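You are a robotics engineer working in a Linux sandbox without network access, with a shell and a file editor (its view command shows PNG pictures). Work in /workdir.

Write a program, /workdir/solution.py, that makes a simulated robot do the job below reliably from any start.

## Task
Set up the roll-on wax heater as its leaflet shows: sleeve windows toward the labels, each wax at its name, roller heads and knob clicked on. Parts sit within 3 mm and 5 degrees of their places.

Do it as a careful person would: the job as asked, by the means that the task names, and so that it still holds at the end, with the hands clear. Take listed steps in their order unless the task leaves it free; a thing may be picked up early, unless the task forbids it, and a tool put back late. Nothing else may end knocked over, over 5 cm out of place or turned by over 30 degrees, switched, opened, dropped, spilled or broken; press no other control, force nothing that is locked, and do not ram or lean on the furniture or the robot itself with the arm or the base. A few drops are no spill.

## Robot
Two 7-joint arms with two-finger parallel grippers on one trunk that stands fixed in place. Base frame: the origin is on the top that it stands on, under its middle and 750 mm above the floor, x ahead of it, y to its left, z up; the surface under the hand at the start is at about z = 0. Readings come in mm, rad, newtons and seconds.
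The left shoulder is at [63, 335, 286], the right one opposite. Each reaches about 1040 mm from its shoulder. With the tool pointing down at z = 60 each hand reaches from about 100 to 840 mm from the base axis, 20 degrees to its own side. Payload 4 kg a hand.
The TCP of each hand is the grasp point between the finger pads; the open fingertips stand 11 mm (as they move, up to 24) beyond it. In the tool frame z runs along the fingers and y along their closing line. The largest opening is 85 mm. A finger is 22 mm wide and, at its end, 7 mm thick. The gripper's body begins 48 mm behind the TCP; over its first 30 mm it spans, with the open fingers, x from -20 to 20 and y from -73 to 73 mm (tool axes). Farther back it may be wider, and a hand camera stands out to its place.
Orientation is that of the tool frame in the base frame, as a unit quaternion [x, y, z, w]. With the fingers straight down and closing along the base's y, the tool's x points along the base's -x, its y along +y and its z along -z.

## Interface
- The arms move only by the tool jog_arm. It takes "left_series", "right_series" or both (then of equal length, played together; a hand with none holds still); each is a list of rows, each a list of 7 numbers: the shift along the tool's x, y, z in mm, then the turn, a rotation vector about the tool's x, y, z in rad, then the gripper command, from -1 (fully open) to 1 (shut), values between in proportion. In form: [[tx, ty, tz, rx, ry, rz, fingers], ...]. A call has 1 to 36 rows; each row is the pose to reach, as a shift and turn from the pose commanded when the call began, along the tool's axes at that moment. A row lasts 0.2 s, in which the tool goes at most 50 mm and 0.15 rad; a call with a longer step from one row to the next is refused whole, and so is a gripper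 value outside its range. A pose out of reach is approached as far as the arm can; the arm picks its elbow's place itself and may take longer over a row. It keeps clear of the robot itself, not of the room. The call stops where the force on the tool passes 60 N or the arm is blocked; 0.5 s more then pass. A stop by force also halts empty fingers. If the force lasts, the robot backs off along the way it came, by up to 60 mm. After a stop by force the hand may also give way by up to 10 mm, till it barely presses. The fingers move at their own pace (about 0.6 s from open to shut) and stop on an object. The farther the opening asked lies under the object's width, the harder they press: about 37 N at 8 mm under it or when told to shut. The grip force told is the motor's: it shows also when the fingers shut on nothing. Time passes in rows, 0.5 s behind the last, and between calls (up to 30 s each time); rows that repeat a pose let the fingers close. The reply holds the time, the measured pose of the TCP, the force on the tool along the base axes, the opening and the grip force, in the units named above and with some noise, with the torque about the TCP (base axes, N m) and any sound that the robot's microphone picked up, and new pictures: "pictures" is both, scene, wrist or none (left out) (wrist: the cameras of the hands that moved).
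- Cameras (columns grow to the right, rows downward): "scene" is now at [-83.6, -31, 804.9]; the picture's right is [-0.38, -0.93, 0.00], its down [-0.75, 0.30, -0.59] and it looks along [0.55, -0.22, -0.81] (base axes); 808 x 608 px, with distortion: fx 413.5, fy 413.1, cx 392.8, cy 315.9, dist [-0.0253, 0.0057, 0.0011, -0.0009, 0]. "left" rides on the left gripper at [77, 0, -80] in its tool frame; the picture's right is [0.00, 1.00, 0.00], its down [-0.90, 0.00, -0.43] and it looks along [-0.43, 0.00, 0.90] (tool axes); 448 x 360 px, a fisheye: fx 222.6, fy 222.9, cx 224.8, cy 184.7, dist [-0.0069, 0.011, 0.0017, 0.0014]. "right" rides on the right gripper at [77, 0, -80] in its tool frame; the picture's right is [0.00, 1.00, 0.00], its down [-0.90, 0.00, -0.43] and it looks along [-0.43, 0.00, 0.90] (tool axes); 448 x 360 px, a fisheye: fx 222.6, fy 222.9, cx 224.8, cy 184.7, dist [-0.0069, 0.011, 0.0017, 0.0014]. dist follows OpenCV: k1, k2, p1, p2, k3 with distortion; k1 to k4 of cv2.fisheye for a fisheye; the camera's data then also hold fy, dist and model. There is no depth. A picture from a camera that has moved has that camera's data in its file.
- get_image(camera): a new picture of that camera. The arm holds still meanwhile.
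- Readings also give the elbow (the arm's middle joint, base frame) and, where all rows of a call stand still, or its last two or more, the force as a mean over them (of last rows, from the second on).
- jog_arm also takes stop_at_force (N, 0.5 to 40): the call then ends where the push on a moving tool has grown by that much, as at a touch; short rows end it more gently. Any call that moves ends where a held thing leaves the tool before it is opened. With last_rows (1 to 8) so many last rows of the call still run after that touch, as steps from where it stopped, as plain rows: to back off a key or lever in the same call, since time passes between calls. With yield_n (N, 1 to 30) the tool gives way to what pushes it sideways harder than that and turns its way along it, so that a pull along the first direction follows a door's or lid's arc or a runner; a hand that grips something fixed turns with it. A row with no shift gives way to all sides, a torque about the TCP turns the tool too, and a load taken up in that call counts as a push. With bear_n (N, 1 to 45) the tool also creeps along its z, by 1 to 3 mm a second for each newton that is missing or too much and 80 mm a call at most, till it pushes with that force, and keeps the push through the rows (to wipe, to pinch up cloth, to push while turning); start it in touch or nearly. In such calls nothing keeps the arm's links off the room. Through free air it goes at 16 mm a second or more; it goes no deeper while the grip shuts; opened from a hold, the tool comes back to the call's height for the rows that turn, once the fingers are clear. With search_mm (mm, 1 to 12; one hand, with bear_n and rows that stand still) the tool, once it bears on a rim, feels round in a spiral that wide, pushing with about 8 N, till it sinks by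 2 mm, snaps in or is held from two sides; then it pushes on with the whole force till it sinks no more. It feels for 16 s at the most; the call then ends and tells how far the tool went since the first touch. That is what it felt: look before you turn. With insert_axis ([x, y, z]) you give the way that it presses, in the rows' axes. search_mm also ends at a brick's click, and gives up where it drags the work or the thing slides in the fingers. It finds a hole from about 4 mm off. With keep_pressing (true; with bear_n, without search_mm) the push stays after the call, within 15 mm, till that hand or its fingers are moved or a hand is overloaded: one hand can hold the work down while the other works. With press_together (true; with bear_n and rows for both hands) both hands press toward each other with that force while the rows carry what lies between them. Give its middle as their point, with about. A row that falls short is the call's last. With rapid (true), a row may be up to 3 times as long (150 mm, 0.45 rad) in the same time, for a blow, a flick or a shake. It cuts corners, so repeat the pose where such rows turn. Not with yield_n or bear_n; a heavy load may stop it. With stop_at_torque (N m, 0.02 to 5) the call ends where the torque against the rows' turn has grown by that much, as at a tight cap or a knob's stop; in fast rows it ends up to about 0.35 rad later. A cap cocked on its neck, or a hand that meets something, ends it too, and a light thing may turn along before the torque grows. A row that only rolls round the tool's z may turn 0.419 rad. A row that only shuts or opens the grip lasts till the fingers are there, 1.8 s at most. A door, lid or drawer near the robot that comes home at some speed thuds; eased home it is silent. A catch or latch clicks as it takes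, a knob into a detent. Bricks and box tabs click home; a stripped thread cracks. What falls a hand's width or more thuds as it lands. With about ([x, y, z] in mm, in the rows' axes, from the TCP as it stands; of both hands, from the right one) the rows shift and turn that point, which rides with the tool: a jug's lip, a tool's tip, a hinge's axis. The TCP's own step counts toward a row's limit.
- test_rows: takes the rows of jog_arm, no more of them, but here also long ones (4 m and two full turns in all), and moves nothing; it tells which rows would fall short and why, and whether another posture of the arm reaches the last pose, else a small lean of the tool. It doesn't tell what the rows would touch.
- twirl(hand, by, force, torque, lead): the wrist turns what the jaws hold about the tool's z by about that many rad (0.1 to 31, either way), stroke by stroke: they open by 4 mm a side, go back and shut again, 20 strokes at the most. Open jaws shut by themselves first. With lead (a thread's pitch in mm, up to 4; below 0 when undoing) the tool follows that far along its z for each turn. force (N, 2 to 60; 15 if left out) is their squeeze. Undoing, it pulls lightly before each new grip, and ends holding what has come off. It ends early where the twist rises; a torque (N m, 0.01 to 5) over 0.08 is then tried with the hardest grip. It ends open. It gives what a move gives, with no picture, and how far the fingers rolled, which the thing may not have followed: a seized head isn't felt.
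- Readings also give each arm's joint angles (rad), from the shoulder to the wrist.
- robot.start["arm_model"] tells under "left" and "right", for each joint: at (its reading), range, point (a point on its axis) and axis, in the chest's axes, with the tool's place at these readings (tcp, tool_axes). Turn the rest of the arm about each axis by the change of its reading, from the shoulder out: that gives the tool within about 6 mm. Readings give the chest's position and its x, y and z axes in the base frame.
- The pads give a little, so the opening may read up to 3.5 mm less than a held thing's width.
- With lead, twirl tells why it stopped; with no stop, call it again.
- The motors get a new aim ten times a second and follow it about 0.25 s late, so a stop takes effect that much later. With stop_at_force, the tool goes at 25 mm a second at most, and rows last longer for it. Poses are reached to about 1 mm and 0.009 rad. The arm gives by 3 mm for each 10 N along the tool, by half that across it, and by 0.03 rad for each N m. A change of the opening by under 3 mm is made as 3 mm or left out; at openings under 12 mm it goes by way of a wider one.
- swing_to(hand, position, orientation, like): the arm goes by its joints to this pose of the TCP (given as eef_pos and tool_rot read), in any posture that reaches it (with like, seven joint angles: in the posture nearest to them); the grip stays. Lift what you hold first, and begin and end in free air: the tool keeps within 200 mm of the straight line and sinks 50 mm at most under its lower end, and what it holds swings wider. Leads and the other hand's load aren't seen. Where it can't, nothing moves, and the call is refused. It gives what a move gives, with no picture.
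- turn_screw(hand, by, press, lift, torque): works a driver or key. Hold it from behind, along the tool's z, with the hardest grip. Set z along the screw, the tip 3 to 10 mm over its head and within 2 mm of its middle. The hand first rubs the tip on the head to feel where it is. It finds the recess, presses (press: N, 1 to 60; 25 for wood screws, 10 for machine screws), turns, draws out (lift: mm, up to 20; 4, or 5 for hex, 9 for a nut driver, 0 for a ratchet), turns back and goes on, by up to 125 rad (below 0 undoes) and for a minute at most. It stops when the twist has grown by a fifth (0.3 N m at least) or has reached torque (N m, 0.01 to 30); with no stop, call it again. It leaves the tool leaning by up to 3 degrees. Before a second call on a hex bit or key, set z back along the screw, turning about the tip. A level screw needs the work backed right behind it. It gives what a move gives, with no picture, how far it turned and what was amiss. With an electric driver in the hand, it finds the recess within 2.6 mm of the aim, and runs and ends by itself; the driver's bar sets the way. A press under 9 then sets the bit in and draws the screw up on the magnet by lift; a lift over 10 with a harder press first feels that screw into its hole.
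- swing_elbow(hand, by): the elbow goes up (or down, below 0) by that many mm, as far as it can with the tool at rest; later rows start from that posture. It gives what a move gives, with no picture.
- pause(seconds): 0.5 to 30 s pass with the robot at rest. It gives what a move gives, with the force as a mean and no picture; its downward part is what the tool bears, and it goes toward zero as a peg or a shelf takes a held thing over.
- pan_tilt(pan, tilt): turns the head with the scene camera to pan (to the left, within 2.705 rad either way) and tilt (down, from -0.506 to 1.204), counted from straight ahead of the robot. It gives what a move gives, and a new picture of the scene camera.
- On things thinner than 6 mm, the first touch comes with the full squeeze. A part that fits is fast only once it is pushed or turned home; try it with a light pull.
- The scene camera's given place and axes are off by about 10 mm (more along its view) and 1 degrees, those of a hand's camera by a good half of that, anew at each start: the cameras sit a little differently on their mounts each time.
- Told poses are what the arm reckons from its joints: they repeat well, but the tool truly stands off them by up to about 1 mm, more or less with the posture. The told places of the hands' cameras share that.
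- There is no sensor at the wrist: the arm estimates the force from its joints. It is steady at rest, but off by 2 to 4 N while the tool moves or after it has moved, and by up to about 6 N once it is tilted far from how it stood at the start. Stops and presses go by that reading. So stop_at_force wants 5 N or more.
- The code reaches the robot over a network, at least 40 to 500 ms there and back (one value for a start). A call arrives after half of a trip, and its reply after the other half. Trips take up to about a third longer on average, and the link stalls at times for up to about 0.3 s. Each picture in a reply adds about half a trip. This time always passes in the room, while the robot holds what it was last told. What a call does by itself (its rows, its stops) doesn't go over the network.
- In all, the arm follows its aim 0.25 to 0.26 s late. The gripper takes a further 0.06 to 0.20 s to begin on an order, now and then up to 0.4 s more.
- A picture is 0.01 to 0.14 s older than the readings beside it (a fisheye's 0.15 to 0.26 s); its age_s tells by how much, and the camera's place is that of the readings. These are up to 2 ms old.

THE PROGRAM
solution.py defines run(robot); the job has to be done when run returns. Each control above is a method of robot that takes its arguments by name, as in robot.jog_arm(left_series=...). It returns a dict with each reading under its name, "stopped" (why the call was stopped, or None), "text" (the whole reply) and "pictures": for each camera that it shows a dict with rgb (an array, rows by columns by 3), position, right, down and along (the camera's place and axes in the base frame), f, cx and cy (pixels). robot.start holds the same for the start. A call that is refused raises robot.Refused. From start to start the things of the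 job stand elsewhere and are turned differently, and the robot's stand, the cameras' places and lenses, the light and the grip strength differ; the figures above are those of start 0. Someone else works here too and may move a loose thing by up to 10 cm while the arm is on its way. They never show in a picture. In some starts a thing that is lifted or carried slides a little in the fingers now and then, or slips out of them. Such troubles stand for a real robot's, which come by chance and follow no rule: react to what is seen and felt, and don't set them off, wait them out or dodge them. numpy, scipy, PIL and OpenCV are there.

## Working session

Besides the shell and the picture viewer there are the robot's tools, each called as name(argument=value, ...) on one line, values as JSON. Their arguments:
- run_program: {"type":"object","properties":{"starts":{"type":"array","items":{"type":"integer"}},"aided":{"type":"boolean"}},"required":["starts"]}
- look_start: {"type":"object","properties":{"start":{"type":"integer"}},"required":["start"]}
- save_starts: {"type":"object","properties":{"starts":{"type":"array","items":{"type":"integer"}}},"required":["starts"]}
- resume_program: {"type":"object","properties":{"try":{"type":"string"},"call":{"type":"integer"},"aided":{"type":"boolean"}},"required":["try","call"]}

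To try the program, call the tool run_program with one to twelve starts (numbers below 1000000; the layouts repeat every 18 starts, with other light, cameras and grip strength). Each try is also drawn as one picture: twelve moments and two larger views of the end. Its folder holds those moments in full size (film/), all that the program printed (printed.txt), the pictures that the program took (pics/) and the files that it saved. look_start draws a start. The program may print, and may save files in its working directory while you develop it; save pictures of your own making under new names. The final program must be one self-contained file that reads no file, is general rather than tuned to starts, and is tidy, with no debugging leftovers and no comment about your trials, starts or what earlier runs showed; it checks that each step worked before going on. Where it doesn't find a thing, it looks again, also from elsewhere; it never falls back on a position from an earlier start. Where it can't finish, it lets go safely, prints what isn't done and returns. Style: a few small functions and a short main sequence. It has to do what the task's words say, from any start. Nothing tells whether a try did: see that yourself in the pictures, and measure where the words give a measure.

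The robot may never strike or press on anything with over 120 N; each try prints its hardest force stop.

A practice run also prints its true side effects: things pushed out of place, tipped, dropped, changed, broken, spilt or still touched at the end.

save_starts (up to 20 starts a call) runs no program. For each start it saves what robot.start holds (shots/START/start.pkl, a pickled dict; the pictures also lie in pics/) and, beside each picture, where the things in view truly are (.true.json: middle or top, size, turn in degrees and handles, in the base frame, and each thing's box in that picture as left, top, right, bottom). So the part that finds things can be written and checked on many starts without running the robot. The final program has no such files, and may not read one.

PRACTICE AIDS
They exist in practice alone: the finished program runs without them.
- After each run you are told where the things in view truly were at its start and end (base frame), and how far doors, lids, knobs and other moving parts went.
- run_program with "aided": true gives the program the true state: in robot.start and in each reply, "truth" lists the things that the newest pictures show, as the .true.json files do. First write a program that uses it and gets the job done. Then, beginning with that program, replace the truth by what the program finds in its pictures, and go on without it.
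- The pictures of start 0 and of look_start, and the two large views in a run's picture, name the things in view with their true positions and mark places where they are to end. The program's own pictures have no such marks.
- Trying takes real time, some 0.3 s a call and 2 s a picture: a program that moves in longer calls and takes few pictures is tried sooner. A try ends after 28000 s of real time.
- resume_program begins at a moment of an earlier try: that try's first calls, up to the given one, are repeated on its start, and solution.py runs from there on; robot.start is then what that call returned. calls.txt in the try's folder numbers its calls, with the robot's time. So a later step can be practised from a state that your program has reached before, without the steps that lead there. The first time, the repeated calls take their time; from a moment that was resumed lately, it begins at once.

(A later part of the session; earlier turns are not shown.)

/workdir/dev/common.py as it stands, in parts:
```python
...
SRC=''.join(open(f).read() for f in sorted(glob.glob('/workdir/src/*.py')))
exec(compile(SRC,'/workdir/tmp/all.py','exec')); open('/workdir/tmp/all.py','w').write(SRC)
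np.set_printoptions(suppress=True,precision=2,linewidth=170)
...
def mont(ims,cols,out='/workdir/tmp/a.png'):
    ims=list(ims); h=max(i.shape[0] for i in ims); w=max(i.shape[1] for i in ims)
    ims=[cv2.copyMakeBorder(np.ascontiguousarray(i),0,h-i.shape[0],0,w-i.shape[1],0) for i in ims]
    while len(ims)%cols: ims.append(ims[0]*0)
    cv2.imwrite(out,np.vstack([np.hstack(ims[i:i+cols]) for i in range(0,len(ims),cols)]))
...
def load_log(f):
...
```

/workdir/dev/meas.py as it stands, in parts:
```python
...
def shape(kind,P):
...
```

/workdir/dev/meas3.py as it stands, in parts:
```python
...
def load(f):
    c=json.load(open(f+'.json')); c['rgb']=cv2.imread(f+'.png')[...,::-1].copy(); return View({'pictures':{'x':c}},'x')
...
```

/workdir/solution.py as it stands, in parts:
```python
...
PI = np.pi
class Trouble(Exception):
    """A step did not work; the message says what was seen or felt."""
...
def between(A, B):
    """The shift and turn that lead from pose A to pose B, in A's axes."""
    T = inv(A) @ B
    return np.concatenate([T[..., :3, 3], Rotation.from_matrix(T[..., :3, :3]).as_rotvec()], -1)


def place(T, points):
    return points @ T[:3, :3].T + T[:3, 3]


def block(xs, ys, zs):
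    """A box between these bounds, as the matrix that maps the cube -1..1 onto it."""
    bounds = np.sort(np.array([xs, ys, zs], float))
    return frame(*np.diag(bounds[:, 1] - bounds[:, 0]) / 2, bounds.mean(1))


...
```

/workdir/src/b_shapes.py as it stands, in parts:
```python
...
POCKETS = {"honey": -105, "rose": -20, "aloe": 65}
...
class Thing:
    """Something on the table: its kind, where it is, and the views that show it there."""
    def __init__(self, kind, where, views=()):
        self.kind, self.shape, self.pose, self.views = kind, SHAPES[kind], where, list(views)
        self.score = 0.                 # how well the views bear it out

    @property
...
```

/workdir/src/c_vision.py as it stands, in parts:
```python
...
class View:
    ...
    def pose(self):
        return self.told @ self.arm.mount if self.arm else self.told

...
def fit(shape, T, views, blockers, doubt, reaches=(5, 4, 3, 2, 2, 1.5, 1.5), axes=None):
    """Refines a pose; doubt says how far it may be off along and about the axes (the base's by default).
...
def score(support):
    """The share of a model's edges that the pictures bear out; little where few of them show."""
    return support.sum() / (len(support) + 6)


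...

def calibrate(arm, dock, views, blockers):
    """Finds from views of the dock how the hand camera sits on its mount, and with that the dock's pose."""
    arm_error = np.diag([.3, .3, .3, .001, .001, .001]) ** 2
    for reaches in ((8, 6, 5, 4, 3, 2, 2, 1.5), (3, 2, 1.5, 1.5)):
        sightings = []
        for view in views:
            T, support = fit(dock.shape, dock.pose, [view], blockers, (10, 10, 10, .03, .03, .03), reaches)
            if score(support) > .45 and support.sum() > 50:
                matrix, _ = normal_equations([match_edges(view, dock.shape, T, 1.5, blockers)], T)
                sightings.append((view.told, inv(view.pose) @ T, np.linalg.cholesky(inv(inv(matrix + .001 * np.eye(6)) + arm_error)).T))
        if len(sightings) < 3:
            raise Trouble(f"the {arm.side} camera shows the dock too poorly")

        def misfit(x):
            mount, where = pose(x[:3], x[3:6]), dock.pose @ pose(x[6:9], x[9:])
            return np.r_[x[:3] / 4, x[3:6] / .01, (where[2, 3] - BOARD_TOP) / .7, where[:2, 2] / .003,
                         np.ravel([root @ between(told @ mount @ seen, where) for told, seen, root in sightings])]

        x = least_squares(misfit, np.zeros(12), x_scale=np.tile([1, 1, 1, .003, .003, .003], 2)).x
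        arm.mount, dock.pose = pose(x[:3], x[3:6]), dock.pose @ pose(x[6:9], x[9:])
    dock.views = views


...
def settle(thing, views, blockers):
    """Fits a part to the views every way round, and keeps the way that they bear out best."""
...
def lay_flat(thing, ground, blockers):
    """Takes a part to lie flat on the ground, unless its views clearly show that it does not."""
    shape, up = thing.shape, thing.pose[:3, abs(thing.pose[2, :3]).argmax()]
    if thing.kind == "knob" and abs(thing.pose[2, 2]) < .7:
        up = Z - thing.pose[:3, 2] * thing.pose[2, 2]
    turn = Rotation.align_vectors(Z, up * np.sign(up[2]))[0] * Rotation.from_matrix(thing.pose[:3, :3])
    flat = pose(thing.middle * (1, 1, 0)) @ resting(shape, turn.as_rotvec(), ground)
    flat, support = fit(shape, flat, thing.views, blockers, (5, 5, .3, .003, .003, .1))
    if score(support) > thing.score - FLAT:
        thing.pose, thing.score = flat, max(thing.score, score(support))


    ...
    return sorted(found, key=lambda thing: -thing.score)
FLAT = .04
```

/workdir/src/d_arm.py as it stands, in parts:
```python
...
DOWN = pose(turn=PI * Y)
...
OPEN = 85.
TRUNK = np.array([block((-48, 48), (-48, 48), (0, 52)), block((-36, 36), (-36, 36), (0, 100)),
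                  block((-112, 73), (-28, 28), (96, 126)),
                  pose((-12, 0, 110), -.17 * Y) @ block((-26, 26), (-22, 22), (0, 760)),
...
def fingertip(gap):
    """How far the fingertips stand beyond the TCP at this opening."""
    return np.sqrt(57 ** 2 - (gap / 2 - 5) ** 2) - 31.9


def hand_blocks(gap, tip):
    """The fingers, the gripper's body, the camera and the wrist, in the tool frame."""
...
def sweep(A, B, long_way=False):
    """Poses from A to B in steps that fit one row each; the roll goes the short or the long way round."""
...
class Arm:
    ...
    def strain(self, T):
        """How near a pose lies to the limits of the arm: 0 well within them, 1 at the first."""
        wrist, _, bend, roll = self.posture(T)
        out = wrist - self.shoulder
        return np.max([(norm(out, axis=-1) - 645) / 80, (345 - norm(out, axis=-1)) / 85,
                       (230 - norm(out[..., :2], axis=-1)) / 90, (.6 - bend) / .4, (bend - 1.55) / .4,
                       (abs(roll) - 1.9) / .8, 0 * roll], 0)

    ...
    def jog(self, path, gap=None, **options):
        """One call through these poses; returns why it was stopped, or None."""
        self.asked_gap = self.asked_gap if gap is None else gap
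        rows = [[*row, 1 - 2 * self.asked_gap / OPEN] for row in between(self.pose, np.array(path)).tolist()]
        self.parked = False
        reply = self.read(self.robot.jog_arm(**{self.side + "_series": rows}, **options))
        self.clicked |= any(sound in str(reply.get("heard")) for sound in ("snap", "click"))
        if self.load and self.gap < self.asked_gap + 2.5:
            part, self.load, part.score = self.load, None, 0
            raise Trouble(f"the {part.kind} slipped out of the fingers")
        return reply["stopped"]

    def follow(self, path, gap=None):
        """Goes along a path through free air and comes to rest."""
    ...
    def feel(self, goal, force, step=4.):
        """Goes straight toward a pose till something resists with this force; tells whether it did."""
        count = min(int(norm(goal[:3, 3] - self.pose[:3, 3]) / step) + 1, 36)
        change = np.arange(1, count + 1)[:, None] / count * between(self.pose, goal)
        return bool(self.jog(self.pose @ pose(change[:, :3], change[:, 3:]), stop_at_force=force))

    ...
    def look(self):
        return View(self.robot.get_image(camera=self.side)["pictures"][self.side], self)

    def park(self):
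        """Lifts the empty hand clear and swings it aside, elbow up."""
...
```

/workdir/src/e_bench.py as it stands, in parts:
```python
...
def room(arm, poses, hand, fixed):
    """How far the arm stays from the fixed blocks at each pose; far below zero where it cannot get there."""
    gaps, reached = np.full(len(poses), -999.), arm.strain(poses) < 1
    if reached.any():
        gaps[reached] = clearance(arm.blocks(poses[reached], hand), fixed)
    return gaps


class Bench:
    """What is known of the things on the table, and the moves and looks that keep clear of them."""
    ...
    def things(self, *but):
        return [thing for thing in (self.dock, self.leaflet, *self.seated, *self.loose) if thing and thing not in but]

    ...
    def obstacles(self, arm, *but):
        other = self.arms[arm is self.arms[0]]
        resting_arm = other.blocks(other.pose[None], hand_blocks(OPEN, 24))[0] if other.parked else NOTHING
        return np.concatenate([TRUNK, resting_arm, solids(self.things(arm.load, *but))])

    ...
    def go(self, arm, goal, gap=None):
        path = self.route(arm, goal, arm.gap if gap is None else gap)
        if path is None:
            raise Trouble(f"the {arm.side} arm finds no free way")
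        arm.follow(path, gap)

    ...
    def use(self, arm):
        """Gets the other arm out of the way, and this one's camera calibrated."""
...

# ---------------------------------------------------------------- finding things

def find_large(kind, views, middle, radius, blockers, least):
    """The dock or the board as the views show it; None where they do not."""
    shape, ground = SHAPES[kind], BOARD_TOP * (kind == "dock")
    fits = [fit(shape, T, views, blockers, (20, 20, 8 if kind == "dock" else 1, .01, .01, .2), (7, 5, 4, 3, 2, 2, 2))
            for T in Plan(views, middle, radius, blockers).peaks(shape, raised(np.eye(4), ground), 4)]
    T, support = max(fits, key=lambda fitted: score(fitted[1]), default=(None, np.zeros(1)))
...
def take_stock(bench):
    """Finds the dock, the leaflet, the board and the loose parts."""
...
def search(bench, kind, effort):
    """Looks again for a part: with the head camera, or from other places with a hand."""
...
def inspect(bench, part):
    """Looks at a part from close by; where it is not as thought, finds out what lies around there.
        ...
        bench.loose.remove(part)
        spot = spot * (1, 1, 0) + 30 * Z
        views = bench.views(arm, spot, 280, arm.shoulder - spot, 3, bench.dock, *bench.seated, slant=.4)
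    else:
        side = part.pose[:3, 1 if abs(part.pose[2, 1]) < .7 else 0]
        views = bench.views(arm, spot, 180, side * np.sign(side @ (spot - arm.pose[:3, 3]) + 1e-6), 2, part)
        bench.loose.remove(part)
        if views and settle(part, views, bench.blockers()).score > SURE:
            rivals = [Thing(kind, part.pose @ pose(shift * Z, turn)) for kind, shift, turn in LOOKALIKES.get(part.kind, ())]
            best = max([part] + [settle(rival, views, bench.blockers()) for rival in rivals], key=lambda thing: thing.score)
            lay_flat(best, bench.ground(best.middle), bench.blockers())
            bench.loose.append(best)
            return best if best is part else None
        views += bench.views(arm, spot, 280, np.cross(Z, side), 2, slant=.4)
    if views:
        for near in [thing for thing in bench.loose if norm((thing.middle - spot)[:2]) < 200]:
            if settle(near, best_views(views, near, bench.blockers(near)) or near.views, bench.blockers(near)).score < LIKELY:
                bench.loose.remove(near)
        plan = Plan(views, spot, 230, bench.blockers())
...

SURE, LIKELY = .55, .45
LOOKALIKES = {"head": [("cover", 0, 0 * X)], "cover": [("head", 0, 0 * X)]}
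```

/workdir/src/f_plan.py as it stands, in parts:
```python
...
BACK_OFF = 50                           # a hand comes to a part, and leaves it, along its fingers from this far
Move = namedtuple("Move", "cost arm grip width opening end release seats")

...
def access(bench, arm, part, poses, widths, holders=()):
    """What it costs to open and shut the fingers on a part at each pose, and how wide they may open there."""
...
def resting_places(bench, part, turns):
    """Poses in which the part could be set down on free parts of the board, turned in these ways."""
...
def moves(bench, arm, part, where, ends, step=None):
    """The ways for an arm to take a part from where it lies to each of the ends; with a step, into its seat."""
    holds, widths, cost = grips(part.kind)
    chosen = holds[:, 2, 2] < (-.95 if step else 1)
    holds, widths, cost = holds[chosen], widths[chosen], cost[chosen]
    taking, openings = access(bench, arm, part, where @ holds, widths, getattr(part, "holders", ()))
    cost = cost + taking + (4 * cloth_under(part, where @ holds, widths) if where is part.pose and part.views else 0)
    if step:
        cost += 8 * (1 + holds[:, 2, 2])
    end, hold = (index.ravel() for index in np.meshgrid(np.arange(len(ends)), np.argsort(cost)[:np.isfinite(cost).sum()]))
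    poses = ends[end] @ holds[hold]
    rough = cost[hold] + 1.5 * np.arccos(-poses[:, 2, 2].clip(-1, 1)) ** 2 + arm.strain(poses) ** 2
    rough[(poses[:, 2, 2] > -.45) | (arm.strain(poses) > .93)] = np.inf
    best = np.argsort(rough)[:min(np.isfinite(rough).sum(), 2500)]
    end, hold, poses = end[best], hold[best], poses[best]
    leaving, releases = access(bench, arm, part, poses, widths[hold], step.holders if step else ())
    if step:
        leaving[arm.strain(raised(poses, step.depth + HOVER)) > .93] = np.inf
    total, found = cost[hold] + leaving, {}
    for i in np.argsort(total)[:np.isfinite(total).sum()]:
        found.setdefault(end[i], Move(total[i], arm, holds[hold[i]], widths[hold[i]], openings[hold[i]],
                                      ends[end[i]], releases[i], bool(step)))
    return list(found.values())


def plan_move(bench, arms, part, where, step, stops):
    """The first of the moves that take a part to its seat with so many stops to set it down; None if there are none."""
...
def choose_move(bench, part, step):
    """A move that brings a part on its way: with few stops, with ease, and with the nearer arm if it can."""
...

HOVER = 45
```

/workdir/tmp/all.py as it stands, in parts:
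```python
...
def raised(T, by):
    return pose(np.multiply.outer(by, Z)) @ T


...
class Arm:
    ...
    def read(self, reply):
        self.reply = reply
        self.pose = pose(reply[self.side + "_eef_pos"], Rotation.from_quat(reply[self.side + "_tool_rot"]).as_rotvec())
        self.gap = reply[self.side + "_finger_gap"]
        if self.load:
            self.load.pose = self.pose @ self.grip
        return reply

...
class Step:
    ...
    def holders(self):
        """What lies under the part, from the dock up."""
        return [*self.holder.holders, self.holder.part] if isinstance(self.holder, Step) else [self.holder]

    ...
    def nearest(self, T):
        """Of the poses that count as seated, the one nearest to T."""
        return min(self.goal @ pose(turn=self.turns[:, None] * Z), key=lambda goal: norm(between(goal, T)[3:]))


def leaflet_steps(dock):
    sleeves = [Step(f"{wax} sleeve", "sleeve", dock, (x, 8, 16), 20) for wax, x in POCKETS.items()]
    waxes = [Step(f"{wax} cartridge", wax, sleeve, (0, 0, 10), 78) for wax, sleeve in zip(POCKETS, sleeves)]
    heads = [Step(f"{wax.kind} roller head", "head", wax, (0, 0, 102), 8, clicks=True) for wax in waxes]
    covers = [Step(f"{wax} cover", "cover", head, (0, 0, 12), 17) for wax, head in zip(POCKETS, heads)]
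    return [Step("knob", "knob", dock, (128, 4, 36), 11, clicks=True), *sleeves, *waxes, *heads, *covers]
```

```bash
cd /workdir && cat runs/006_start3/printed.txt | cut -c1-200 | head -30; ls runs/006_start3/pics | head -20; python3 - <<'E'
exec(open('/workdir/dev/common.py').read())
L=load_log('runs/006_start3/log.pkl')
ims=[r['pictures']['right']['rgb'][::-1,::-1,::-1] for n,a,r in L if n=='get_image'][:4]
mont([cv2.resize(i[60:300,90:360],None,fx=2.2,fy=2.2,interpolation=cv2.INTER_CUBIC) for i in ims],2)
E
```

```text
grip z 37.0 F [-0.1, 0.8, 2.3] gap 29.6 48.1 None None ["right joints allow a turn about the tool's z of: [3.316, -5.411]"]
hover z 91.4 F [0.5, 0.9, -0.8] gap 29.6 47.7 None None ["right joints allow a turn about the tool's z of: [3.142, -4.538]"]
down 2.7 z 74.9 F [0.9, 0.5, 1.4] gap 29.6 47.8 stopped in row 4 (right hand): the force on the tool changed by as much as was asked; the commanded pose now lies on the row's line, as far along as the
search -4.5 z 67.7 F [0.8, -0.1, 5.4] gap 29.6 47.7 stopped in row 1 (right hand): it sank and bears again, or is held from two sides; the commanded pose is now the measured one None ["right joints al
 rel [ 1.28 -0.23  4.52 -0.   -0.01 -0.  ]
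open z 67.5 F [1.4, 0.5, 2.1] gap 44.0 0.2 None None ["right joints allow a turn about the tool's z of: [3.142, -4.538]"]
    heater dock [505.0, -297.0, 32.0] -46.0 0 [8.0, 55.0]
    heat knob [597.0, -386.0, 54.0] 134.0 0 [44.0, 63.0]
grip z 94.0 F [0.4, 0.3, 0.8] gap 38.0 47.7 None None ["right joints allow a turn about the tool's z of: [2.618, -6.283]"]
hover z 136.8 F [1.1, 0.4, 0.3] gap 38.0 48.4 None None ["right joints allow a turn about the tool's z of: [3.142, -5.411]"]
down 20.3 z 129.7 F [1.2, 1.3, 1.9] gap 38.0 48.0 stopped in row 3 (right hand): the force on the tool changed by as much as was asked; the commanded pose now lies on the row's line, as far along as t
search 0.3 z 109.7 F [0.1, 1.9, 2.9] gap 38.0 48.1 stopped in row 1 (right hand): it sank and bears again, or is held from two sides; the commanded pose is now the measured one None ["right joints all
 rel [-0.09  0.07 -0.35  0.   -0.01 -0.01]
open z 109.5 F [1.2, 0.7, 1.2] gap 52.0 0.0 None None ["right joints allow a turn about the tool's z of: [3.142, -5.236]"]
    heater dock [505.0, -297.0, 32.0] -46.0 0 [8.0, 55.0]
    heating sleeve [438.0, -216.0, 68.0] -46.0 0 [24.0, 112.0]
Traceback (most recent call last):
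  File "solution.py", line 268, in run
    def run(robot): return _run(_Rec(robot))
                           ~~~~^^^^^^^^^^^^^
  File "solution.py", line 246, in run
    job(T('honey roll-on cartridge'),D@pose((-105,8,24)),26,86,any_,(80,20))
    ~~~^^^^^^^^^^^^^^^^^^^^^^^^^^^^^^^^^^^^^^^^^^^^^^^^^^^^^^^^^^^^^^^^^^^^^
  File "solution.py", line 234, in job
    goto(up(P,70),w+24); shot(); A.follow(sweep(A.pose,P)); A.jog([P],w-8); show('grip'); shot()
    ~~~~^^^^^^^^^^^^^^^
000_left.json
000_left.png
000_right.json
000_right.png
000_scene.json
000_scene.png
008_right.json
008_right.png
012_right.json
012_right.png
016_right.json
016_right.png
018_right.json
018_right.png
021_right.json
021_right.png
024_right.json
024_right.png
028_right.json
028_right.png
```

View /workdir/tmp/a.png

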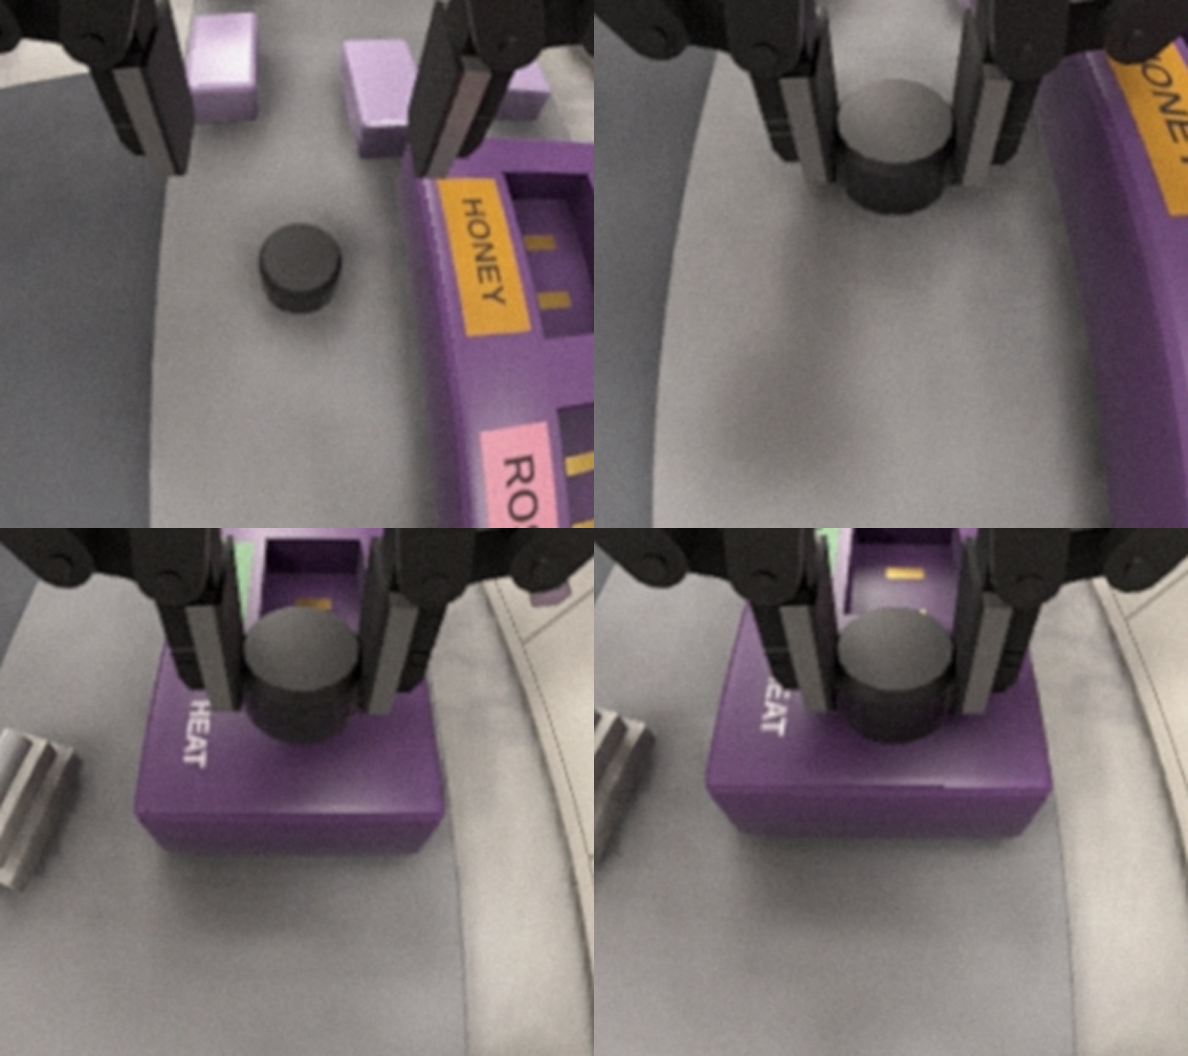

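```bash
cd /workdir && python3 - <<'E'
import re
def sub(f,a,b,n=1):
    s=open(f).read(); assert a in s,(f,a); open(f,'w').write(s.replace(a,b,n))
sub('src/c_vision.py','\nFLAT = .04','\n')
sub('src/c_vision.py','thing.score - FLAT','thing.score - .04')
sub('src/c_vision.py','.min())\n\n\n\ndef calibrate','.min())\n\n\ndef calibrate')
sub('src/e_bench.py','''


SURE, LIKELY = .55, .45
LOOKALIKES = {"head": [("cover", 0, 0 * X)], "cover": [("head", 0, 0 * X)]}''','')
sub('src/e_bench.py','''finding things

''','''finding things

SURE, LIKELY = .55, .45                 # scores from which a part counts as seen, and as worth a closer look
LOOKALIKES = {"head": "cover", "cover": "head"}


''')
sub('src/e_bench.py','''            rivals = [Thing(kind, part.pose @ pose(shift * Z, turn)) for kind, shift, turn in LOOKALIKES.get(part.kind, ())]
            best = max([part] + [settle(rival, views, bench.blockers()) for rival in rivals], key=lambda thing: thing.score)
''','''            best = part
            if part.kind in LOOKALIKES:
                rival = settle(Thing(LOOKALIKES[part.kind], part.pose), views, bench.blockers())
                best = rival if rival.score > part.score else part
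''')
sub('src/f_plan.py','\n\n\nHOVER = 45','')
sub('src/f_plan.py','Move = namedtuple','HOVER = 45                              # a part is brought this high over its holder before it is lined up\nMove = namedtuple')
sub('src/f_plan.py','getattr(part, "holders", ())','part.holders')
sub('src/b_shapes.py','''        self.score = 0.                 # how well the views bear it out
''','''        self.score = 0.                 # how well the views bear it out; 0 once it is lost
        self.holders = []               # what it was put into
''')
sub('src/d_arm.py','''TRUNK = np.array([block((-48, 48), (-48, 48), (0, 52)), block((-36, 36), (-36, 36), (0, 100)),
''','''TRUNK = np.array([*(pose(turn=k * PI / 8 * Z) @ block((-r, r), (-.2 * r, .2 * r), (0, top))
                    for k in range(8) for r, top in ((48, 52), (36, 100))),
''')
sub('src/d_arm.py','if self.load and self.gap < self.asked_gap + 2.5:','if self.load and (self.gap < self.asked_gap + 2.5 or "left the tool" in str(reply["stopped"])):')
E
cat > src/g_job.py <<'E'


# ---------------------------------------------------------------- taking and putting

def move_with_dock(bench, where):
    shift = where @ inv(bench.dock.pose)
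    for thing in (bench.dock, *bench.seated):
        thing.pose = shift @ thing.pose


def track_dock(bench, arm, views):
    """Keeps the dock and what sits in it where the views show them; if it has gone from there, finds it anew."""
    dock, blockers = bench.dock, bench.blockers(bench.dock)
    T, support = fit(dock.shape, dock.pose, views, blockers, (3, 3, .1, .0005, .0005, .02))
    trace("dock", n=len(support), score=score(support), off=between(dock.pose, T))
    if len(support) < 40 or score(support) > .3:
        return move_with_dock(bench, T)
    views = bench.views(arm, dock.middle, 350, dock.pose[:3, 0], 3, dock, *bench.seated, slant=.36)
    found = find_large("dock", views, dock.middle, 300, bench.blockers(dock, *bench.seated), .3)
    if found:
        move_with_dock(bench, found.pose)
    raise Trouble("the dock is not where it was")


def see_load(bench, arm, view):
    """Finds from a picture how the part sits in the fingers, for it may have slid."""
    part, blockers = arm.load, bench.blockers(arm.load)

    def fitted(x, z, turn):
        guess = arm.pose @ pose((x, 0, z), turn * Y) @ arm.grip
        return fit(part.shape, guess, [view], blockers, (6, .4, 6, .008, .15, .008), (9, 6, 4, 3, 2, 2, 1.5), arm.pose)

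    T, support = fitted(0, 0, 0)
    if score(support) < SURE:
        T, support = max((fitted(*slide) for slide in product((0, -6, 6), (0, -7, 7, 14), (0, -.2, .2))), key=merit)
    trace("load", n=len(support), score=score(support), off=between(arm.pose, T @ inv(arm.grip)))
    if score(support) < .25:
        raise Trouble(f"the {part.kind} does not show in the fingers as it should")
    part.pose, arm.grip = T, inv(arm.pose) @ T


def back_off(arm, gap):
    """Opens the fingers so wide and draws them back."""
    arm.load = None
    arm.jog([arm.pose], gap)
    arm.follow(sweep(arm.pose, arm.pose @ pose(-BACK_OFF * Z)))


def pick(bench, part, move):
    """Takes a part, after a last look that it is still there."""
    arm = bench.use(move.arm)
    bench.go(arm, part.pose @ move.grip @ pose(-BACK_OFF * Z), move.opening)
    view = arm.look()
    T, support = fit(part.shape, part.pose, [view], bench.blockers(part), (1.5, 1.5, .5, .01, .01, .04))
    trace("pick", n=len(support), score=score(support), off=between(part.pose, T))
    if score(support) < .6 * part.score:
        part.score = 0
        raise Trouble(f"the {part.kind} is not where it was")
    part.pose, goal = T, T @ move.grip
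    arm.follow(sweep(arm.pose, goal @ pose(-(BACK_OFF - 10) * Z)))
    if arm.feel(goal, 9) and norm(arm.pose[:3, 3] - goal[:3, 3]) > 2.5:
        back_off(arm, move.opening)
        raise Trouble(f"the fingers met something on their way to the {part.kind}")
    arm.jog([arm.pose], move.width - 8)
    trace("shut", gap=arm.gap, off=between(goal, arm.pose))
    if not -4 < arm.gap - move.width < 2.5:
        felt = arm.gap
        back_off(arm, move.opening)
        raise Trouble(f"the fingers shut to {felt:.0f} mm, which is not the {part.kind}")
    arm.load, arm.grip = part, inv(move.grip)
    stuck = 1.5 * part.shape.size[2] * bool(part.holders)
    part.holders = []
    arm.follow(sweep(arm.pose, raised(arm.pose, 25 + min(stuck, 70))))


def set_down(bench, arm, end, release):
    """Sets the held part down so that it lies as in the pose end."""
    part = arm.load
    bench.go(arm, raised(end, 25) @ inv(arm.grip))
    see_load(bench, arm, arm.look())
    goal = end @ inv(arm.grip)
    arm.follow(sweep(arm.pose, raised(goal, 8)))
    touched = arm.feel(raised(goal, -14), 6, 1.5)
    trace("down", touched=touched, off=between(goal, arm.pose))
    if not touched:
        raise Trouble(f"nothing bears the {part.kind} where it was to be set down")
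    part.views = []
    back_off(arm, release)


def put_aside(bench, arm):
    """Sets whatever the hand holds down on a free place, lying as nearly as it does now."""
    part, gap = arm.load, arm.gap
    turns = [Rotation.align_vectors(Z * np.sign(part.pose[2, axis] + 1e-6), np.eye(3)[axis])[0].as_rotvec()
             for axis in np.argsort(-abs(part.pose[2, :3]))[:2]]
    ends = resting_places(bench, part, turns)
    cost, releases = access(bench, arm, part, ends @ inv(arm.grip), np.full(len(ends), gap))
    if not np.isfinite(cost).any():
        raise Trouble(f"there is no free place for the {part.kind}")
    set_down(bench, arm, ends[cost.argmin()], releases[cost.argmin()])


# ---------------------------------------------------------------- the steps of the leaflet

class Step:
    """One part to be seated: where it goes in its holder, how deep it goes in, and how far of that it has to be pressed."""

    def __init__(self, name, kind, holder, offset, depth, tight=0):
        self.name, self.kind, self.holder, self.offset, self.depth, self.tight = name, kind, holder, offset, depth, tight
        self.turns = np.arange(0, 2 * PI, {"knob": PI / 6, "sleeve": 2 * PI}.get(kind, PI))    # that change nothing
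        self.part = None

    @property
    def holders(self):
        """What lies under the part, from the dock up."""
        return [*self.holder.holders, self.holder.part] if isinstance(self.holder, Step) else [self.holder]

    @property
    def goal(self):
        return self.holders[-1].pose @ pose(self.offset)

    def nearest(self, T):
        """Of the poses that count as seated, the one nearest to T."""
        return min(self.goal @ pose(turn=self.turns[:, None] * Z), key=lambda goal: norm(between(goal, T)[3:]))


def leaflet_steps(dock):
    sleeves = [Step(f"{wax} sleeve", "sleeve", dock, (x, 8, 16), 20) for wax, x in POCKETS.items()]
    waxes = [Step(f"{wax} cartridge", wax, sleeve, (0, 0, 10), 78) for wax, sleeve in zip(POCKETS, sleeves)]
    heads = [Step(f"{wax.kind} roller head", "head", wax, (0, 0, 102), 8, tight=6) for wax in waxes]
    covers = [Step(f"{wax} cover", "cover", head, (0, 0, 12), 17) for wax, head in zip(POCKETS, heads)]
    return [Step("knob", "knob", dock, (128, 4, 36), 11, tight=3), *sleeves, *waxes, *heads, *covers]


def line_up(bench, arm, step, height):
    """Looks at the held part and its holder, and brings the part this high over it; gives the tool's pose at the seat."""
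    view, holder = arm.look(), step.holders[-1]
    see_load(bench, arm, view)
    track_dock(bench, arm, [view])
    if holder is not bench.dock:
        T, support = fit(holder.shape, holder.pose, [view], bench.blockers(holder), (.7, .7, .05, .0005, .0005, .015))
        trace("holder", n=len(support), score=score(support), off=between(holder.pose, T))
        holder.pose = T
    goal = step.nearest(arm.load.pose) @ inv(arm.grip)
    hand = hand_blocks(arm.gap + 8, fingertip(arm.gap))
    if room(arm, goal[None], hand, bench.obstacles(arm, *step.holders))[0] < 1:
        raise Trouble(f"the {step.kind} has slid so that the hand has no room at its seat")
    arm.follow(sweep(arm.pose, raised(goal, step.depth + height)))
    return goal


def press(arm, goal, forces):
    """Presses down toward a pose, harder each time, till a click is heard."""
    for force in forces:
        if not arm.clicked:
            arm.feel(raised(goal, -4 - force / 2.2), force, 1.2)
            trace("press", force=force, over=arm.pose[2, 3] - goal[2, 3], clicked=arm.clicked)
            arm.jog(sweep(arm.pose, arm.pose))


def insert(bench, arm, step, goal, attempt):
    """Lowers the held part into its holder, feeling for the opening if it meets the rim; tells whether it went in."""
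    arm.clicked = False
    for _ in range(3):
        arm.feel(raised(goal, -6), 8, 2 if step.depth < 30 else 3)
        over = arm.pose[2, 3] - goal[2, 3]
        trace("touch", over=over, off=between(goal, arm.pose))
        if over < step.tight + (3 if attempt % 2 == 0 else 1.5):
            break
        stopped = arm.jog([arm.pose], bear_n=15, search_mm=3 + attempt)
        trace("search", over=arm.pose[2, 3] - goal[2, 3], off=between(goal, arm.pose), why=str(stopped)[29:80])
        if arm.pose[2, 3] - goal[2, 3] > over - 1.5:
            break
        goal = raised(arm.pose, goal[2, 3] - arm.pose[2, 3])
        if arm.pose[2, 3] - goal[2, 3] < step.tight + 1.5:
            break
    if step.tight and arm.pose[2, 3] - goal[2, 3] < step.tight + 3:
        press(arm, goal, (20, 30, 40))
    see_load(bench, arm, arm.look())
    over = arm.load.pose[2, 3] - step.goal[2, 3]
    trace("in", over=over, clicked=arm.clicked)
    return arm.clicked or over < step.tight + (1 if step.tight else 2.5)


def seat(bench, step, move):
    """Brings the held part over its holder, puts it in and lets go."""
    arm, part = move.arm, move.arm.load
    bench.go(arm, raised(move.end, step.depth + HOVER) @ inv(arm.grip))
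    for attempt in range(4):
        line_up(bench, arm, step, 14)
        if insert(bench, arm, step, line_up(bench, arm, step, 5), attempt):
            part.pose, part.holders = step.nearest(part.pose), step.holders
            return back_off(arm, move.release)
        arm.follow(sweep(arm.pose, raised(arm.pose, step.goal[2, 3] + step.depth + 30 - part.pose[2, 3])))
    raise Trouble(f"the {step.name} does not go in")


def press_on_top(bench, arm, step, part):
    """Clicks a part home with the shut fingertips."""
    top = place(part.pose, part.shape.points)[:, 2].max() - part.pose[2, 3]
    goal = step.nearest(part.pose) @ pose((top + fingertip(0)) * Z) @ pose(turn=np.arange(4)[:, None] * PI / 2 * Z) @ DOWN
    goal = goal[np.argmin(arm.strain(goal) + (room(arm, goal, hand_blocks(0, 24), bench.obstacles(arm, part)) < 5))]
    bench.go(arm, raised(goal, 40), 0)
    press(arm, goal, (8, 30, 40))
    if not arm.clicked:
        arm.jog([arm.pose] * 3, bear_n=45)
    arm.follow(sweep(arm.pose, raised(goal, BACK_OFF)))


def check_seat(bench, arm, step, part):
    """Looks from the labels' side whether a part sits as it should; where it does not, notes how it lies."""
    views = [arm.look(), bench.view(arm, part.middle, 190, .7 * bench.dock.pose[:3, 1] - Z, part, *step.holders)]
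    views = [view for view in views if view]
    track_dock(bench, arm, views)
    seated = step.nearest(part.pose)
    part.pose = seated
    if step.kind == "sleeve":
        settle(part, views, bench.blockers(part))
    else:
        part.pose, support = fit(part.shape, seated, views, bench.blockers(part), (3, 3, 4, .05, .05, .1))
        part.score = score(support)
    off = between(seated, part.pose)
    trace("check", score=part.score, off=off)
    if part.score < .3 or norm(off[:3]) > 3 + 2 * arm.clicked or norm(off[3:]) > .09:
        raise Trouble(f"the {step.name} does not show in its seat as it should")
    part.pose = seated @ pose((*off[:2].clip(-1, 1), 0), off[5].clip(-.02, .02) * Z)


def find_part(bench, step):
    """The loose part for a step that is easiest to take, freshly seen from close by."""
    def ease(part):
        move = plan_move(bench, bench.arms[:1], part, part.pose, step, 0)
        return (move.cost if move else 20) + 10 * (part.score < SURE) - 50 * bool(part.holders)

    searches = iter(range(4))
    for _ in range(12):
        lost = [part for part in bench.loose if not part.score]
        known = [part for part in bench.loose if part.kind == step.kind]
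        if lost or known:
            part = inspect(bench, lost[0] if lost else min(known, key=ease))
            trace("inspect", kind=step.kind, lost=bool(lost), found=part and (part.score, part.pose))
            if part:
                return part
        elif (effort := next(searches, None)) is not None:
            search(bench, step.kind, effort)
    raise Trouble(f"no {step.kind} is to be seen")


def try_step(bench, step):
    """Brings a part one move nearer to its seat."""
    part = find_part(bench, step)
    move = choose_move(bench, part, step)
    if not move:
        raise Trouble(f"the hands have no way to take the {part.kind}")
    trace("move", name=step.name, side=move.arm.side, cost=move.cost, seats=move.seats, grip=move.grip, end=move.end, part=part.pose)
    pick(bench, part, move)
    if not move.seats:
        return set_down(bench, move.arm, move.end, move.release)
    seat(bench, step, move)
    if step.tight and not move.arm.clicked:
        press_on_top(bench, move.arm, step, part)
    check_seat(bench, move.arm, step, part)
    if step.tight and not move.arm.clicked:
        print(f"No click was heard from the {step.name}, but it sits at its depth.")
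    step.part = part
    bench.loose.remove(part)
    bench.seated.append(part)


def carry_out(bench, step):
    for _ in range(12):
        try:
            for arm in bench.arms:
                if arm.load:
                    put_aside(bench, arm)
            try_step(bench, step)
        except (Trouble, bench.robot.Refused) as trouble:
            print(f"{step.name}: {trouble}")
        if step.part:
            return
    raise Trouble(f"the {step.name} could not be seated")


def clear_hands(bench):
    """Sets down what a hand still holds, and parks both arms."""
    for arm in bench.arms:
        try:
            if arm.load:
                put_aside(bench, arm)
            arm.park()
        except (Trouble, bench.robot.Refused) as trouble:
            print(f"The {arm.side} hand is not clear: {trouble}")


def run(robot):
    bench, steps = Bench(robot), []
    try:
        take_stock(bench)
        trace("stock", things=[(t.kind, t.score, t.pose) for t in bench.things() + [bench.board] if t], mount=bench.arms[0].mount)
        steps = leaflet_steps(bench.dock)
        for step in steps:
            carry_out(bench, step)
    except (Trouble, robot.Refused) as trouble:
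        print(f"Stopped: {trouble}")
    clear_hands(bench)
    undone = [step.name for step in steps if not step.part] if steps else ["everything"]
    print("Not done: " + ", ".join(undone) if undone else "The heater is set up.")
E
cat > dev/log.py <<'E'

import pickle as _pickle, time as _time
_REC=[]
def trace(tag,**data):
    if _REC: _REC[0].note(tag,dict(data,call=_REC[0].n,cpu=_time.process_time()))
class _Rec:
    def __init__(s, robot):
        s._r=robot; s.start=robot.start; s.Refused=robot.Refused; s._f=open('log.pkl','wb'); s.n=0; s._dump(('start',{},robot.start)); _REC.append(s)
    def _dump(s,x):
        n,a,r=x
        if isinstance(r,dict):
            r=dict(r); r['pictures']={k:{**p,'rgb':cv2.imencode('.png',p['rgb'])[1]} for k,p in (r.get('pictures') or {}).items()}
        _pickle.dump((n,a,r),s._f); s._f.flush()
    def note(s,tag,data): _pickle.dump(('note',tag,data),s._f); s._f.flush()
    def __getattr__(s,n):
        def f(**a):
            s.n+=1
            try: r=getattr(s._r,n)(**a)
            except s.Refused as e:
                s._dump((n,a,str(e))); raise
            s._dump((n,a,r)); return r
        return f
_run=run
_print=print
def print(*a): _print(*a); trace('print',text=' '.join(map(str,a)))
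def run(robot): return _run(_Rec(robot))
E
cat > build.sh <<'E'
#!/bin/sh
cd /workdir && cat src/*.py dev/log.py > solution.py && python3 -m py_compile solution.py && echo built
E
chmod +x build.sh; ./build.sh; sed -i 's/^exec(compile(SRC/def trace(*a,**k): pass\nexec(compile(SRC/' dev/common.py; python3 -m pyflakes solution.py 2>&1 | head; df -h /workdir | tail -1
```

```text
built
python3.13: No module named pyflakes
/dev/vda        252G  1.6G   80G   2% /
```

run_program(starts=[3], aided=true)

```text
start 3: the program ran to its end; ended at 307 s after 99 calls; force stops 0; side effects: wx knob is still touched; picture: runs/012_start3/film.png
truly, at the start (base frame, mm): heater dock middle [505.0, -297.0, 32.0], turned -46.0 degrees; heating sleeve middle [196.0, -143.0, 52.0], turned -46.0 degrees; honey roll-on cartridge middle [771.0, -508.0, 63.0], turned -24.0 degrees; roller cover middle [268.0, -220.0, 20.0], turned -46.0 degrees; heating sleeve middle [230.0, -63.0, 52.0], turned -102.0 degrees; rose roll-on cartridge middle [543.0, -663.0, 55.0], turned -13.0 degrees; roller cover middle [337.0, -186.0, 20.0], turned 137.0 degrees; heating sleeve middle [418.0, -17.0, 44.0], turned -119.0 degrees; aloe roll-on cartridge middle [731.0, -573.0, 63.0], turned -99.0 degrees; roller cover middle [369.0, -122.0, 20.0], turned -46.0 degrees; roller head middle [529.0, -470.0, 23.0], turned 118.0 degrees; roller head middle [662.0, -521.0, 23.0], turned 103.0 degrees; roller head middle [712.0, -448.0, 23.0], turned -112.0 degrees; heat knob middle [364.0, -274.0, 18.0], turned 131.0 degrees; wax board middle [475.0, -326.0, 4.0], turned -46.0 degrees; wax heater leaflet middle [682.0, -197.0, 133.0], turned -43.0 degrees
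truly, at the end (base frame, mm): heater dock middle [505.0, -295.0, 32.0], turned -46.0 degrees; heating sleeve middle [196.0, -143.0, 52.0], turned -46.0 degrees; honey roll-on cartridge middle [771.0, -507.0, 63.0], turned -24.0 degrees; roller cover middle [268.0, -219.0, 20.0], turned -46.0 degrees; heating sleeve middle [230.0, -63.0, 52.0], turned -102.0 degrees; rose roll-on cartridge middle [543.0, -663.0, 55.0], turned -13.0 degrees; roller cover middle [337.0, -186.0, 20.0], turned 137.0 degrees; heating sleeve middle [418.0, -17.0, 44.0], turned -119.0 degrees; aloe roll-on cartridge middle [731.0, -572.0, 63.0], turned -99.0 degrees; roller cover middle [369.0, -122.0, 20.0], turned -46.0 degrees; roller head middle [529.0, -469.0, 23.0], turned 118.0 degrees; roller head middle [662.0, -521.0, 23.0], turned 103.0 degrees; roller head middle [712.0, -448.0, 23.0], turned -112.0 degrees; heat knob middle [572.0, -366.0, 94.0], turned 59.0 degrees; wax board middle [475.0, -325.0, 4.0], turned -46.0 degrees; wax heater leaflet middle [682.0, -197.0, 133.0], turned -43.0 degrees
knob: the knob does not go in
knob: there is no free place for the knob
knob: there is no free place for the knob
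knob: there is no free place for the knob
knob: there is no free place for the knob
knob: there is no free place for the knob
knob: there is no free place for the knob
knob: there is no free place for the knob
knob: there is no free place for the knob
knob: there is no free place for the knob
knob: there is no free place for the knob
knob: there is no free place for the knob
Stopped: the knob could not be seated
The right hand is not clear: there is no free place for the knob
Not done: knob, honey sleeve, rose sleeve, aloe sleeve, honey cartridge, rose cartridge, aloe cartridge, honey roller head, rose roller head, aloe roller head, honey cover, rose cover, aloe cover
```

```bash
cd /workdir && cat > dev/notes.py <<'E'
import sys,pickle,numpy as np
def notes(f):
    with open(f,'rb') as h:
        while True:
            try: n,a,r=pickle.load(h)
            except Exception: break
            if n=='note': yield a,r
def fmt(k,v):
    if k=='off': return '[%s | %s]'%(' '.join('%.1f'%x for x in v[:3]),' '.join('%.1f'%x for x in np.degrees(v[3:])))
    if k=='things': return '\n   '+'\n   '.join('%s %.2f %s yaw %.0f tilt %.0f'%(a,b,T[:3,3].round(),np.degrees(np.arctan2(T[1,0],T[0,0])),np.degrees(np.arccos(np.clip(T[2,2],-1,1)))) for a,b,T in v)
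    if k=='found': return 'None' if not v else '%.2f '%v[0]+fmt('',v[1])
    if isinstance(v,np.ndarray) and v.shape==(4,4): return '%s y%.0f t%.0f'%(v[:3,3].round(1),np.degrees(np.arctan2(v[1,0],v[0,0])),np.degrees(np.arccos(np.clip(v[2,2],-1,1))))
    if isinstance(v,(float,np.floating)): return '%.2f'%v
    return str(v)
if __name__=='__main__':
    np.set_printoptions(suppress=True)
    lo,hi=(int(sys.argv[2]),int(sys.argv[3])) if len(sys.argv)>3 else (0,1e9); tags=sys.argv[4].split(',') if len(sys.argv)>4 else None
    for tag,d in notes('/workdir/runs/%s/log.pkl'%sys.argv[1]):
        if lo<=d['call']<=hi and (not tags or tag in tags): print(d['call'],tag,' '.join('%s=%s'%(k,fmt(k,v)) for k,v in d.items() if k not in('call','cpu')))
E
python3 dev/notes.py 012_start3 | head -70
```

```text
46 stock things=
   dock 0.78 [ 505. -297.    8.] yaw -46 tilt 0
   leaflet 1.00 [ 619. -263.    0.] yaw -44 tilt 0
   cover 0.77 [ 338. -187.    7.] yaw 137 tilt 3
   sleeve 0.76 [418. -17.  -0.] yaw -120 tilt 0
   cover 0.74 [ 267. -220.    7.] yaw 134 tilt 2
   honey 0.74 [ 772. -508.    8.] yaw 156 tilt 0
   rose 0.73 [ 544. -663.    1.] yaw 167 tilt 0
   sleeve 0.72 [ 197. -143.    8.] yaw -46 tilt 1
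   aloe 0.71 [ 732. -573.    8.] yaw 81 tilt 0
   knob 0.71 [ 365. -274.    6.] yaw 37 tilt 2
   sleeve 0.70 [230. -63.   7.] yaw -102 tilt 0
   head 0.67 [ 528. -471.    8.] yaw 118 tilt 5
   cover 0.65 [ 370. -122.    7.] yaw 134 tilt 2
   head 0.60 [ 662. -522.    9.] yaw 103 tilt 1
   head 0.54 [ 711. -447.   10.] yaw 68 tilt 16
   board 0.71 [ 476. -326.   -1.] yaw 134 tilt 0 mount=[-0.   0.4  7.5] y-0 t1
51 inspect kind=knob lost=False found=0.63 [ 364.3 -274.7    6.7] y37 t2
51 move name=knob side=right cost=4.92 seats=True grip=[ 0.  -0.  28.2] y-0 t180 end=[ 597.1 -386.2   44. ] y-46 t0 part=[ 364.3 -274.7    6.7] y37 t2
53 pick n=28 score=0.55 off=[-0.1 -0.4 -0.1 | 0.0 0.0 -0.1]
56 shut gap=30.00 off=[-0.5 0.8 0.0 | 0.2 0.1 -0.2]
59 load n=18 score=0.37 off=[3.2 0.1 -4.2 | -0.0 -2.2 0.0]
59 dock n=137 score=0.72 off=[-0.6 -0.1 -0.0 | 0.0 -0.0 -0.1]
61 load n=26 score=0.34 off=[9.8 0.1 -15.2 | 0.0 -1.0 0.0]
61 dock n=102 score=0.67 off=[-0.1 0.1 -0.0 | -0.0 0.0 0.1]
64 touch over=21.36 off=[2.1 0.6 -21.3 | 0.1 0.1 0.0]
65 search over=20.86 off=[-1.4 3.0 -21.0 | 0.2 0.4 0.4] why=
66 load n=26 score=0.38 off=[0.1 -0.1 8.3 | -0.0 11.7 -0.0]
66 in over=15.25 clicked=False
69 load n=20 score=0.44 off=[-0.9 -0.0 -10.5 | 0.0 8.8 0.0]
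69 dock n=99 score=0.69 off=[0.1 0.6 -0.0 | -0.0 -0.0 0.2]
71 load n=20 score=0.37 off=[-2.4 -0.0 12.0 | 0.0 14.3 -0.0]
71 dock n=187 score=0.72 off=[-0.3 -0.3 -0.0 | -0.0 0.0 -0.2]
73 touch over=16.07 off=[-7.9 0.3 -14.0 | -0.1 0.2 -0.2]
74 search over=10.97 off=[-14.6 3.4 -3.9 | 0.0 1.4 -0.3] why=: it sank and bears again, or is held from two side
75 touch over=10.97 off=[-5.1 0.1 -9.7 | -0.0 -0.0 -0.0]
76 search over=10.97 off=[-15.2 3.3 -3.8 | 0.8 0.6 1.4] why=
77 load n=12 score=0.37 off=[-6.4 -0.0 10.6 | -0.0 5.8 0.0]
77 in over=5.64 clicked=False
80 load n=20 score=0.53 off=[1.6 -0.1 -2.1 | -0.0 -3.4 0.0]
80 dock n=154 score=0.66 off=[0.1 0.2 -0.0 | -0.0 0.0 0.1]
82 load n=12 score=0.45 off=[0.4 -0.0 0.3 | -0.0 7.7 0.0]
82 dock n=145 score=0.51 off=[-0.2 -0.4 -0.0 | -0.0 0.0 -0.1]
84 touch over=11.62 off=[-7.6 -0.1 -8.8 | 0.1 -0.0 0.1]
85 search over=6.12 off=[-17.2 -1.4 7.0 | 1.6 1.0 2.5] why=: it sank and bears again, or is held from two side
86 touch over=6.12 off=[-3.8 0.3 -4.8 | 0.0 -0.0 -0.0]
87 search over=6.02 off=[-11.6 3.4 2.1 | -0.9 0.8 -1.9] why=: it sank and bears again, or is held from two side
88 load n=12 score=0.40 off=[-1.7 -0.0 0.1 | 0.0 0.8 -0.0]
88 in over=6.89 clicked=False
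90 load n=12 score=0.43 off=[0.3 0.0 -0.2 | 0.0 -1.2 -0.0]
90 dock n=187 score=0.70 off=[-0.4 0.5 -0.0 | -0.0 0.0 0.0]
92 load n=12 score=0.38 off=[0.3 0.0 -0.1 | 0.0 -0.3 -0.0]
92 dock n=119 score=0.69 off=[-0.1 0.0 -0.0 | -0.0 0.0 -0.0]
94 touch over=11.99 off=[-8.3 0.1 -8.7 | 0.0 -0.2 0.0]
95 search over=6.99 off=[-18.2 2.1 6.5 | 0.5 1.6 0.4] why=: it sank and bears again, or is held from two side
96 touch over=6.99 off=[-4.4 0.1 -5.4 | 0.0 -0.0 -0.0]
97 search over=6.99 off=[-11.9 2.4 0.7 | -0.8 0.7 -0.9] why=: it sank and bears again, or is held from two side
98 load n=12 score=0.43 off=[0.3 0.0 -1.0 | 0.0 0.1 -0.0]
98 in over=7.43 clicked=False
99 print text=knob: the knob does not go in
99 print text=knob: there is no free place for the knob
99 print text=knob: there is no free place for the knob
99 print text=knob: there is no free place for the knob
99 print text=knob: there is no free place for the knob
99 print text=knob: there is no free place for the knob
99 print text=knob: there is no free place for the knob
99 print text=knob: there is no free place for the knob
99 print text=knob: there is no free place for the knob
99 print text=knob: there is no free place for the knob
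99 print text=knob: there is no free place for the knob
```

```bash
cd /workdir && ls -l --time-style=full-iso runs/012_start3/pics/*.png | awk '{print substr($7,1,8),$9}' | sed -n '1p;4p;10p;20p;30p;$p'; ls -l --time-style=full-iso runs/012_start3 | awk '{print substr($7,1,8),$9,$5}'; python3 - <<'E'
import sys; sys.path.insert(0,'/workdir/dev')
from notes import *
print([(d['call'],round(d['cpu'])) for t,d in notes('/workdir/runs/012_start3/log.pkl')][::6])
E
head -50 runs/012_start3/calls.txt | cut -c1-100
```

```text
00:00:00 runs/012_start3/pics/000_left.png
00:00:00 runs/012_start3/pics/007_scene.png
00:00:00 runs/012_start3/pics/025_right.png
00:00:00 runs/012_start3/pics/061_right.png
00:00:00 runs/012_start3/pics/102_right.png
00:00:00 runs/012_start3/pics/123_right.png
  
00:00:00 calls.txt 1920
04:02:22 film 4096
00:00:00 film.png 1476656
04:01:53 log.pkl 10648966
04:01:49 pics 4096
04:01:53 printed.txt 791
03:53:27 solution.py 71875
[(46, 32), (59, 38), (66, 39), (74, 40), (80, 41), (87, 41), (92, 42), (98, 43), (99, 43), (99, 43)]
1 1.1 s jog_arm
2 8.8 s swing_to
3 10.1 s jog_arm
4 18.2 s swing_to
5 19.8 s pan_tilt
6 27.4 s jog_arm
7 29.3 s jog_arm
8 29.5 s get_image
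9 36.7 s jog_arm
10 41.0 s jog_arm
11 41.2 s get_image
12 47.4 s jog_arm
13 47.6 s get_image
14 51.7 s jog_arm
15 51.9 s get_image
16 55.4 s jog_arm
17 55.5 s get_image
18 59.4 s jog_arm
19 59.6 s get_image
20 63.3 s jog_arm
21 63.5 s get_image
22 66.8 s jog_arm
23 67.0 s get_image
24 71.1 s jog_arm
25 73.2 s swing_elbow
26 73.5 s get_image
27 77.4 s jog_arm
28 77.6 s get_image
29 81.7 s jog_arm
30 83.2 s swing_elbow
31 83.4 s get_image
32 87.3 s jog_arm
33 87.5 s get_image
34 96.1 s jog_arm
35 97.7 s swing_elbow
36 100.0 s jog_arm
37 101.3 s swing_elbow
38 101.5 s get_image
39 108.8 s jog_arm
40 114.3 s jog_arm
41 115.9 s swing_elbow
42 116.1 s get_image
43 121.3 s jog_arm
44 121.5 s get_image
45 126.9 s jog_arm
46 127.1 s get_image
47 158.9 s jog_arm
48 159.1 s get_image
49 166.0 s jog_arm
50 168.3 s jog_arm
```

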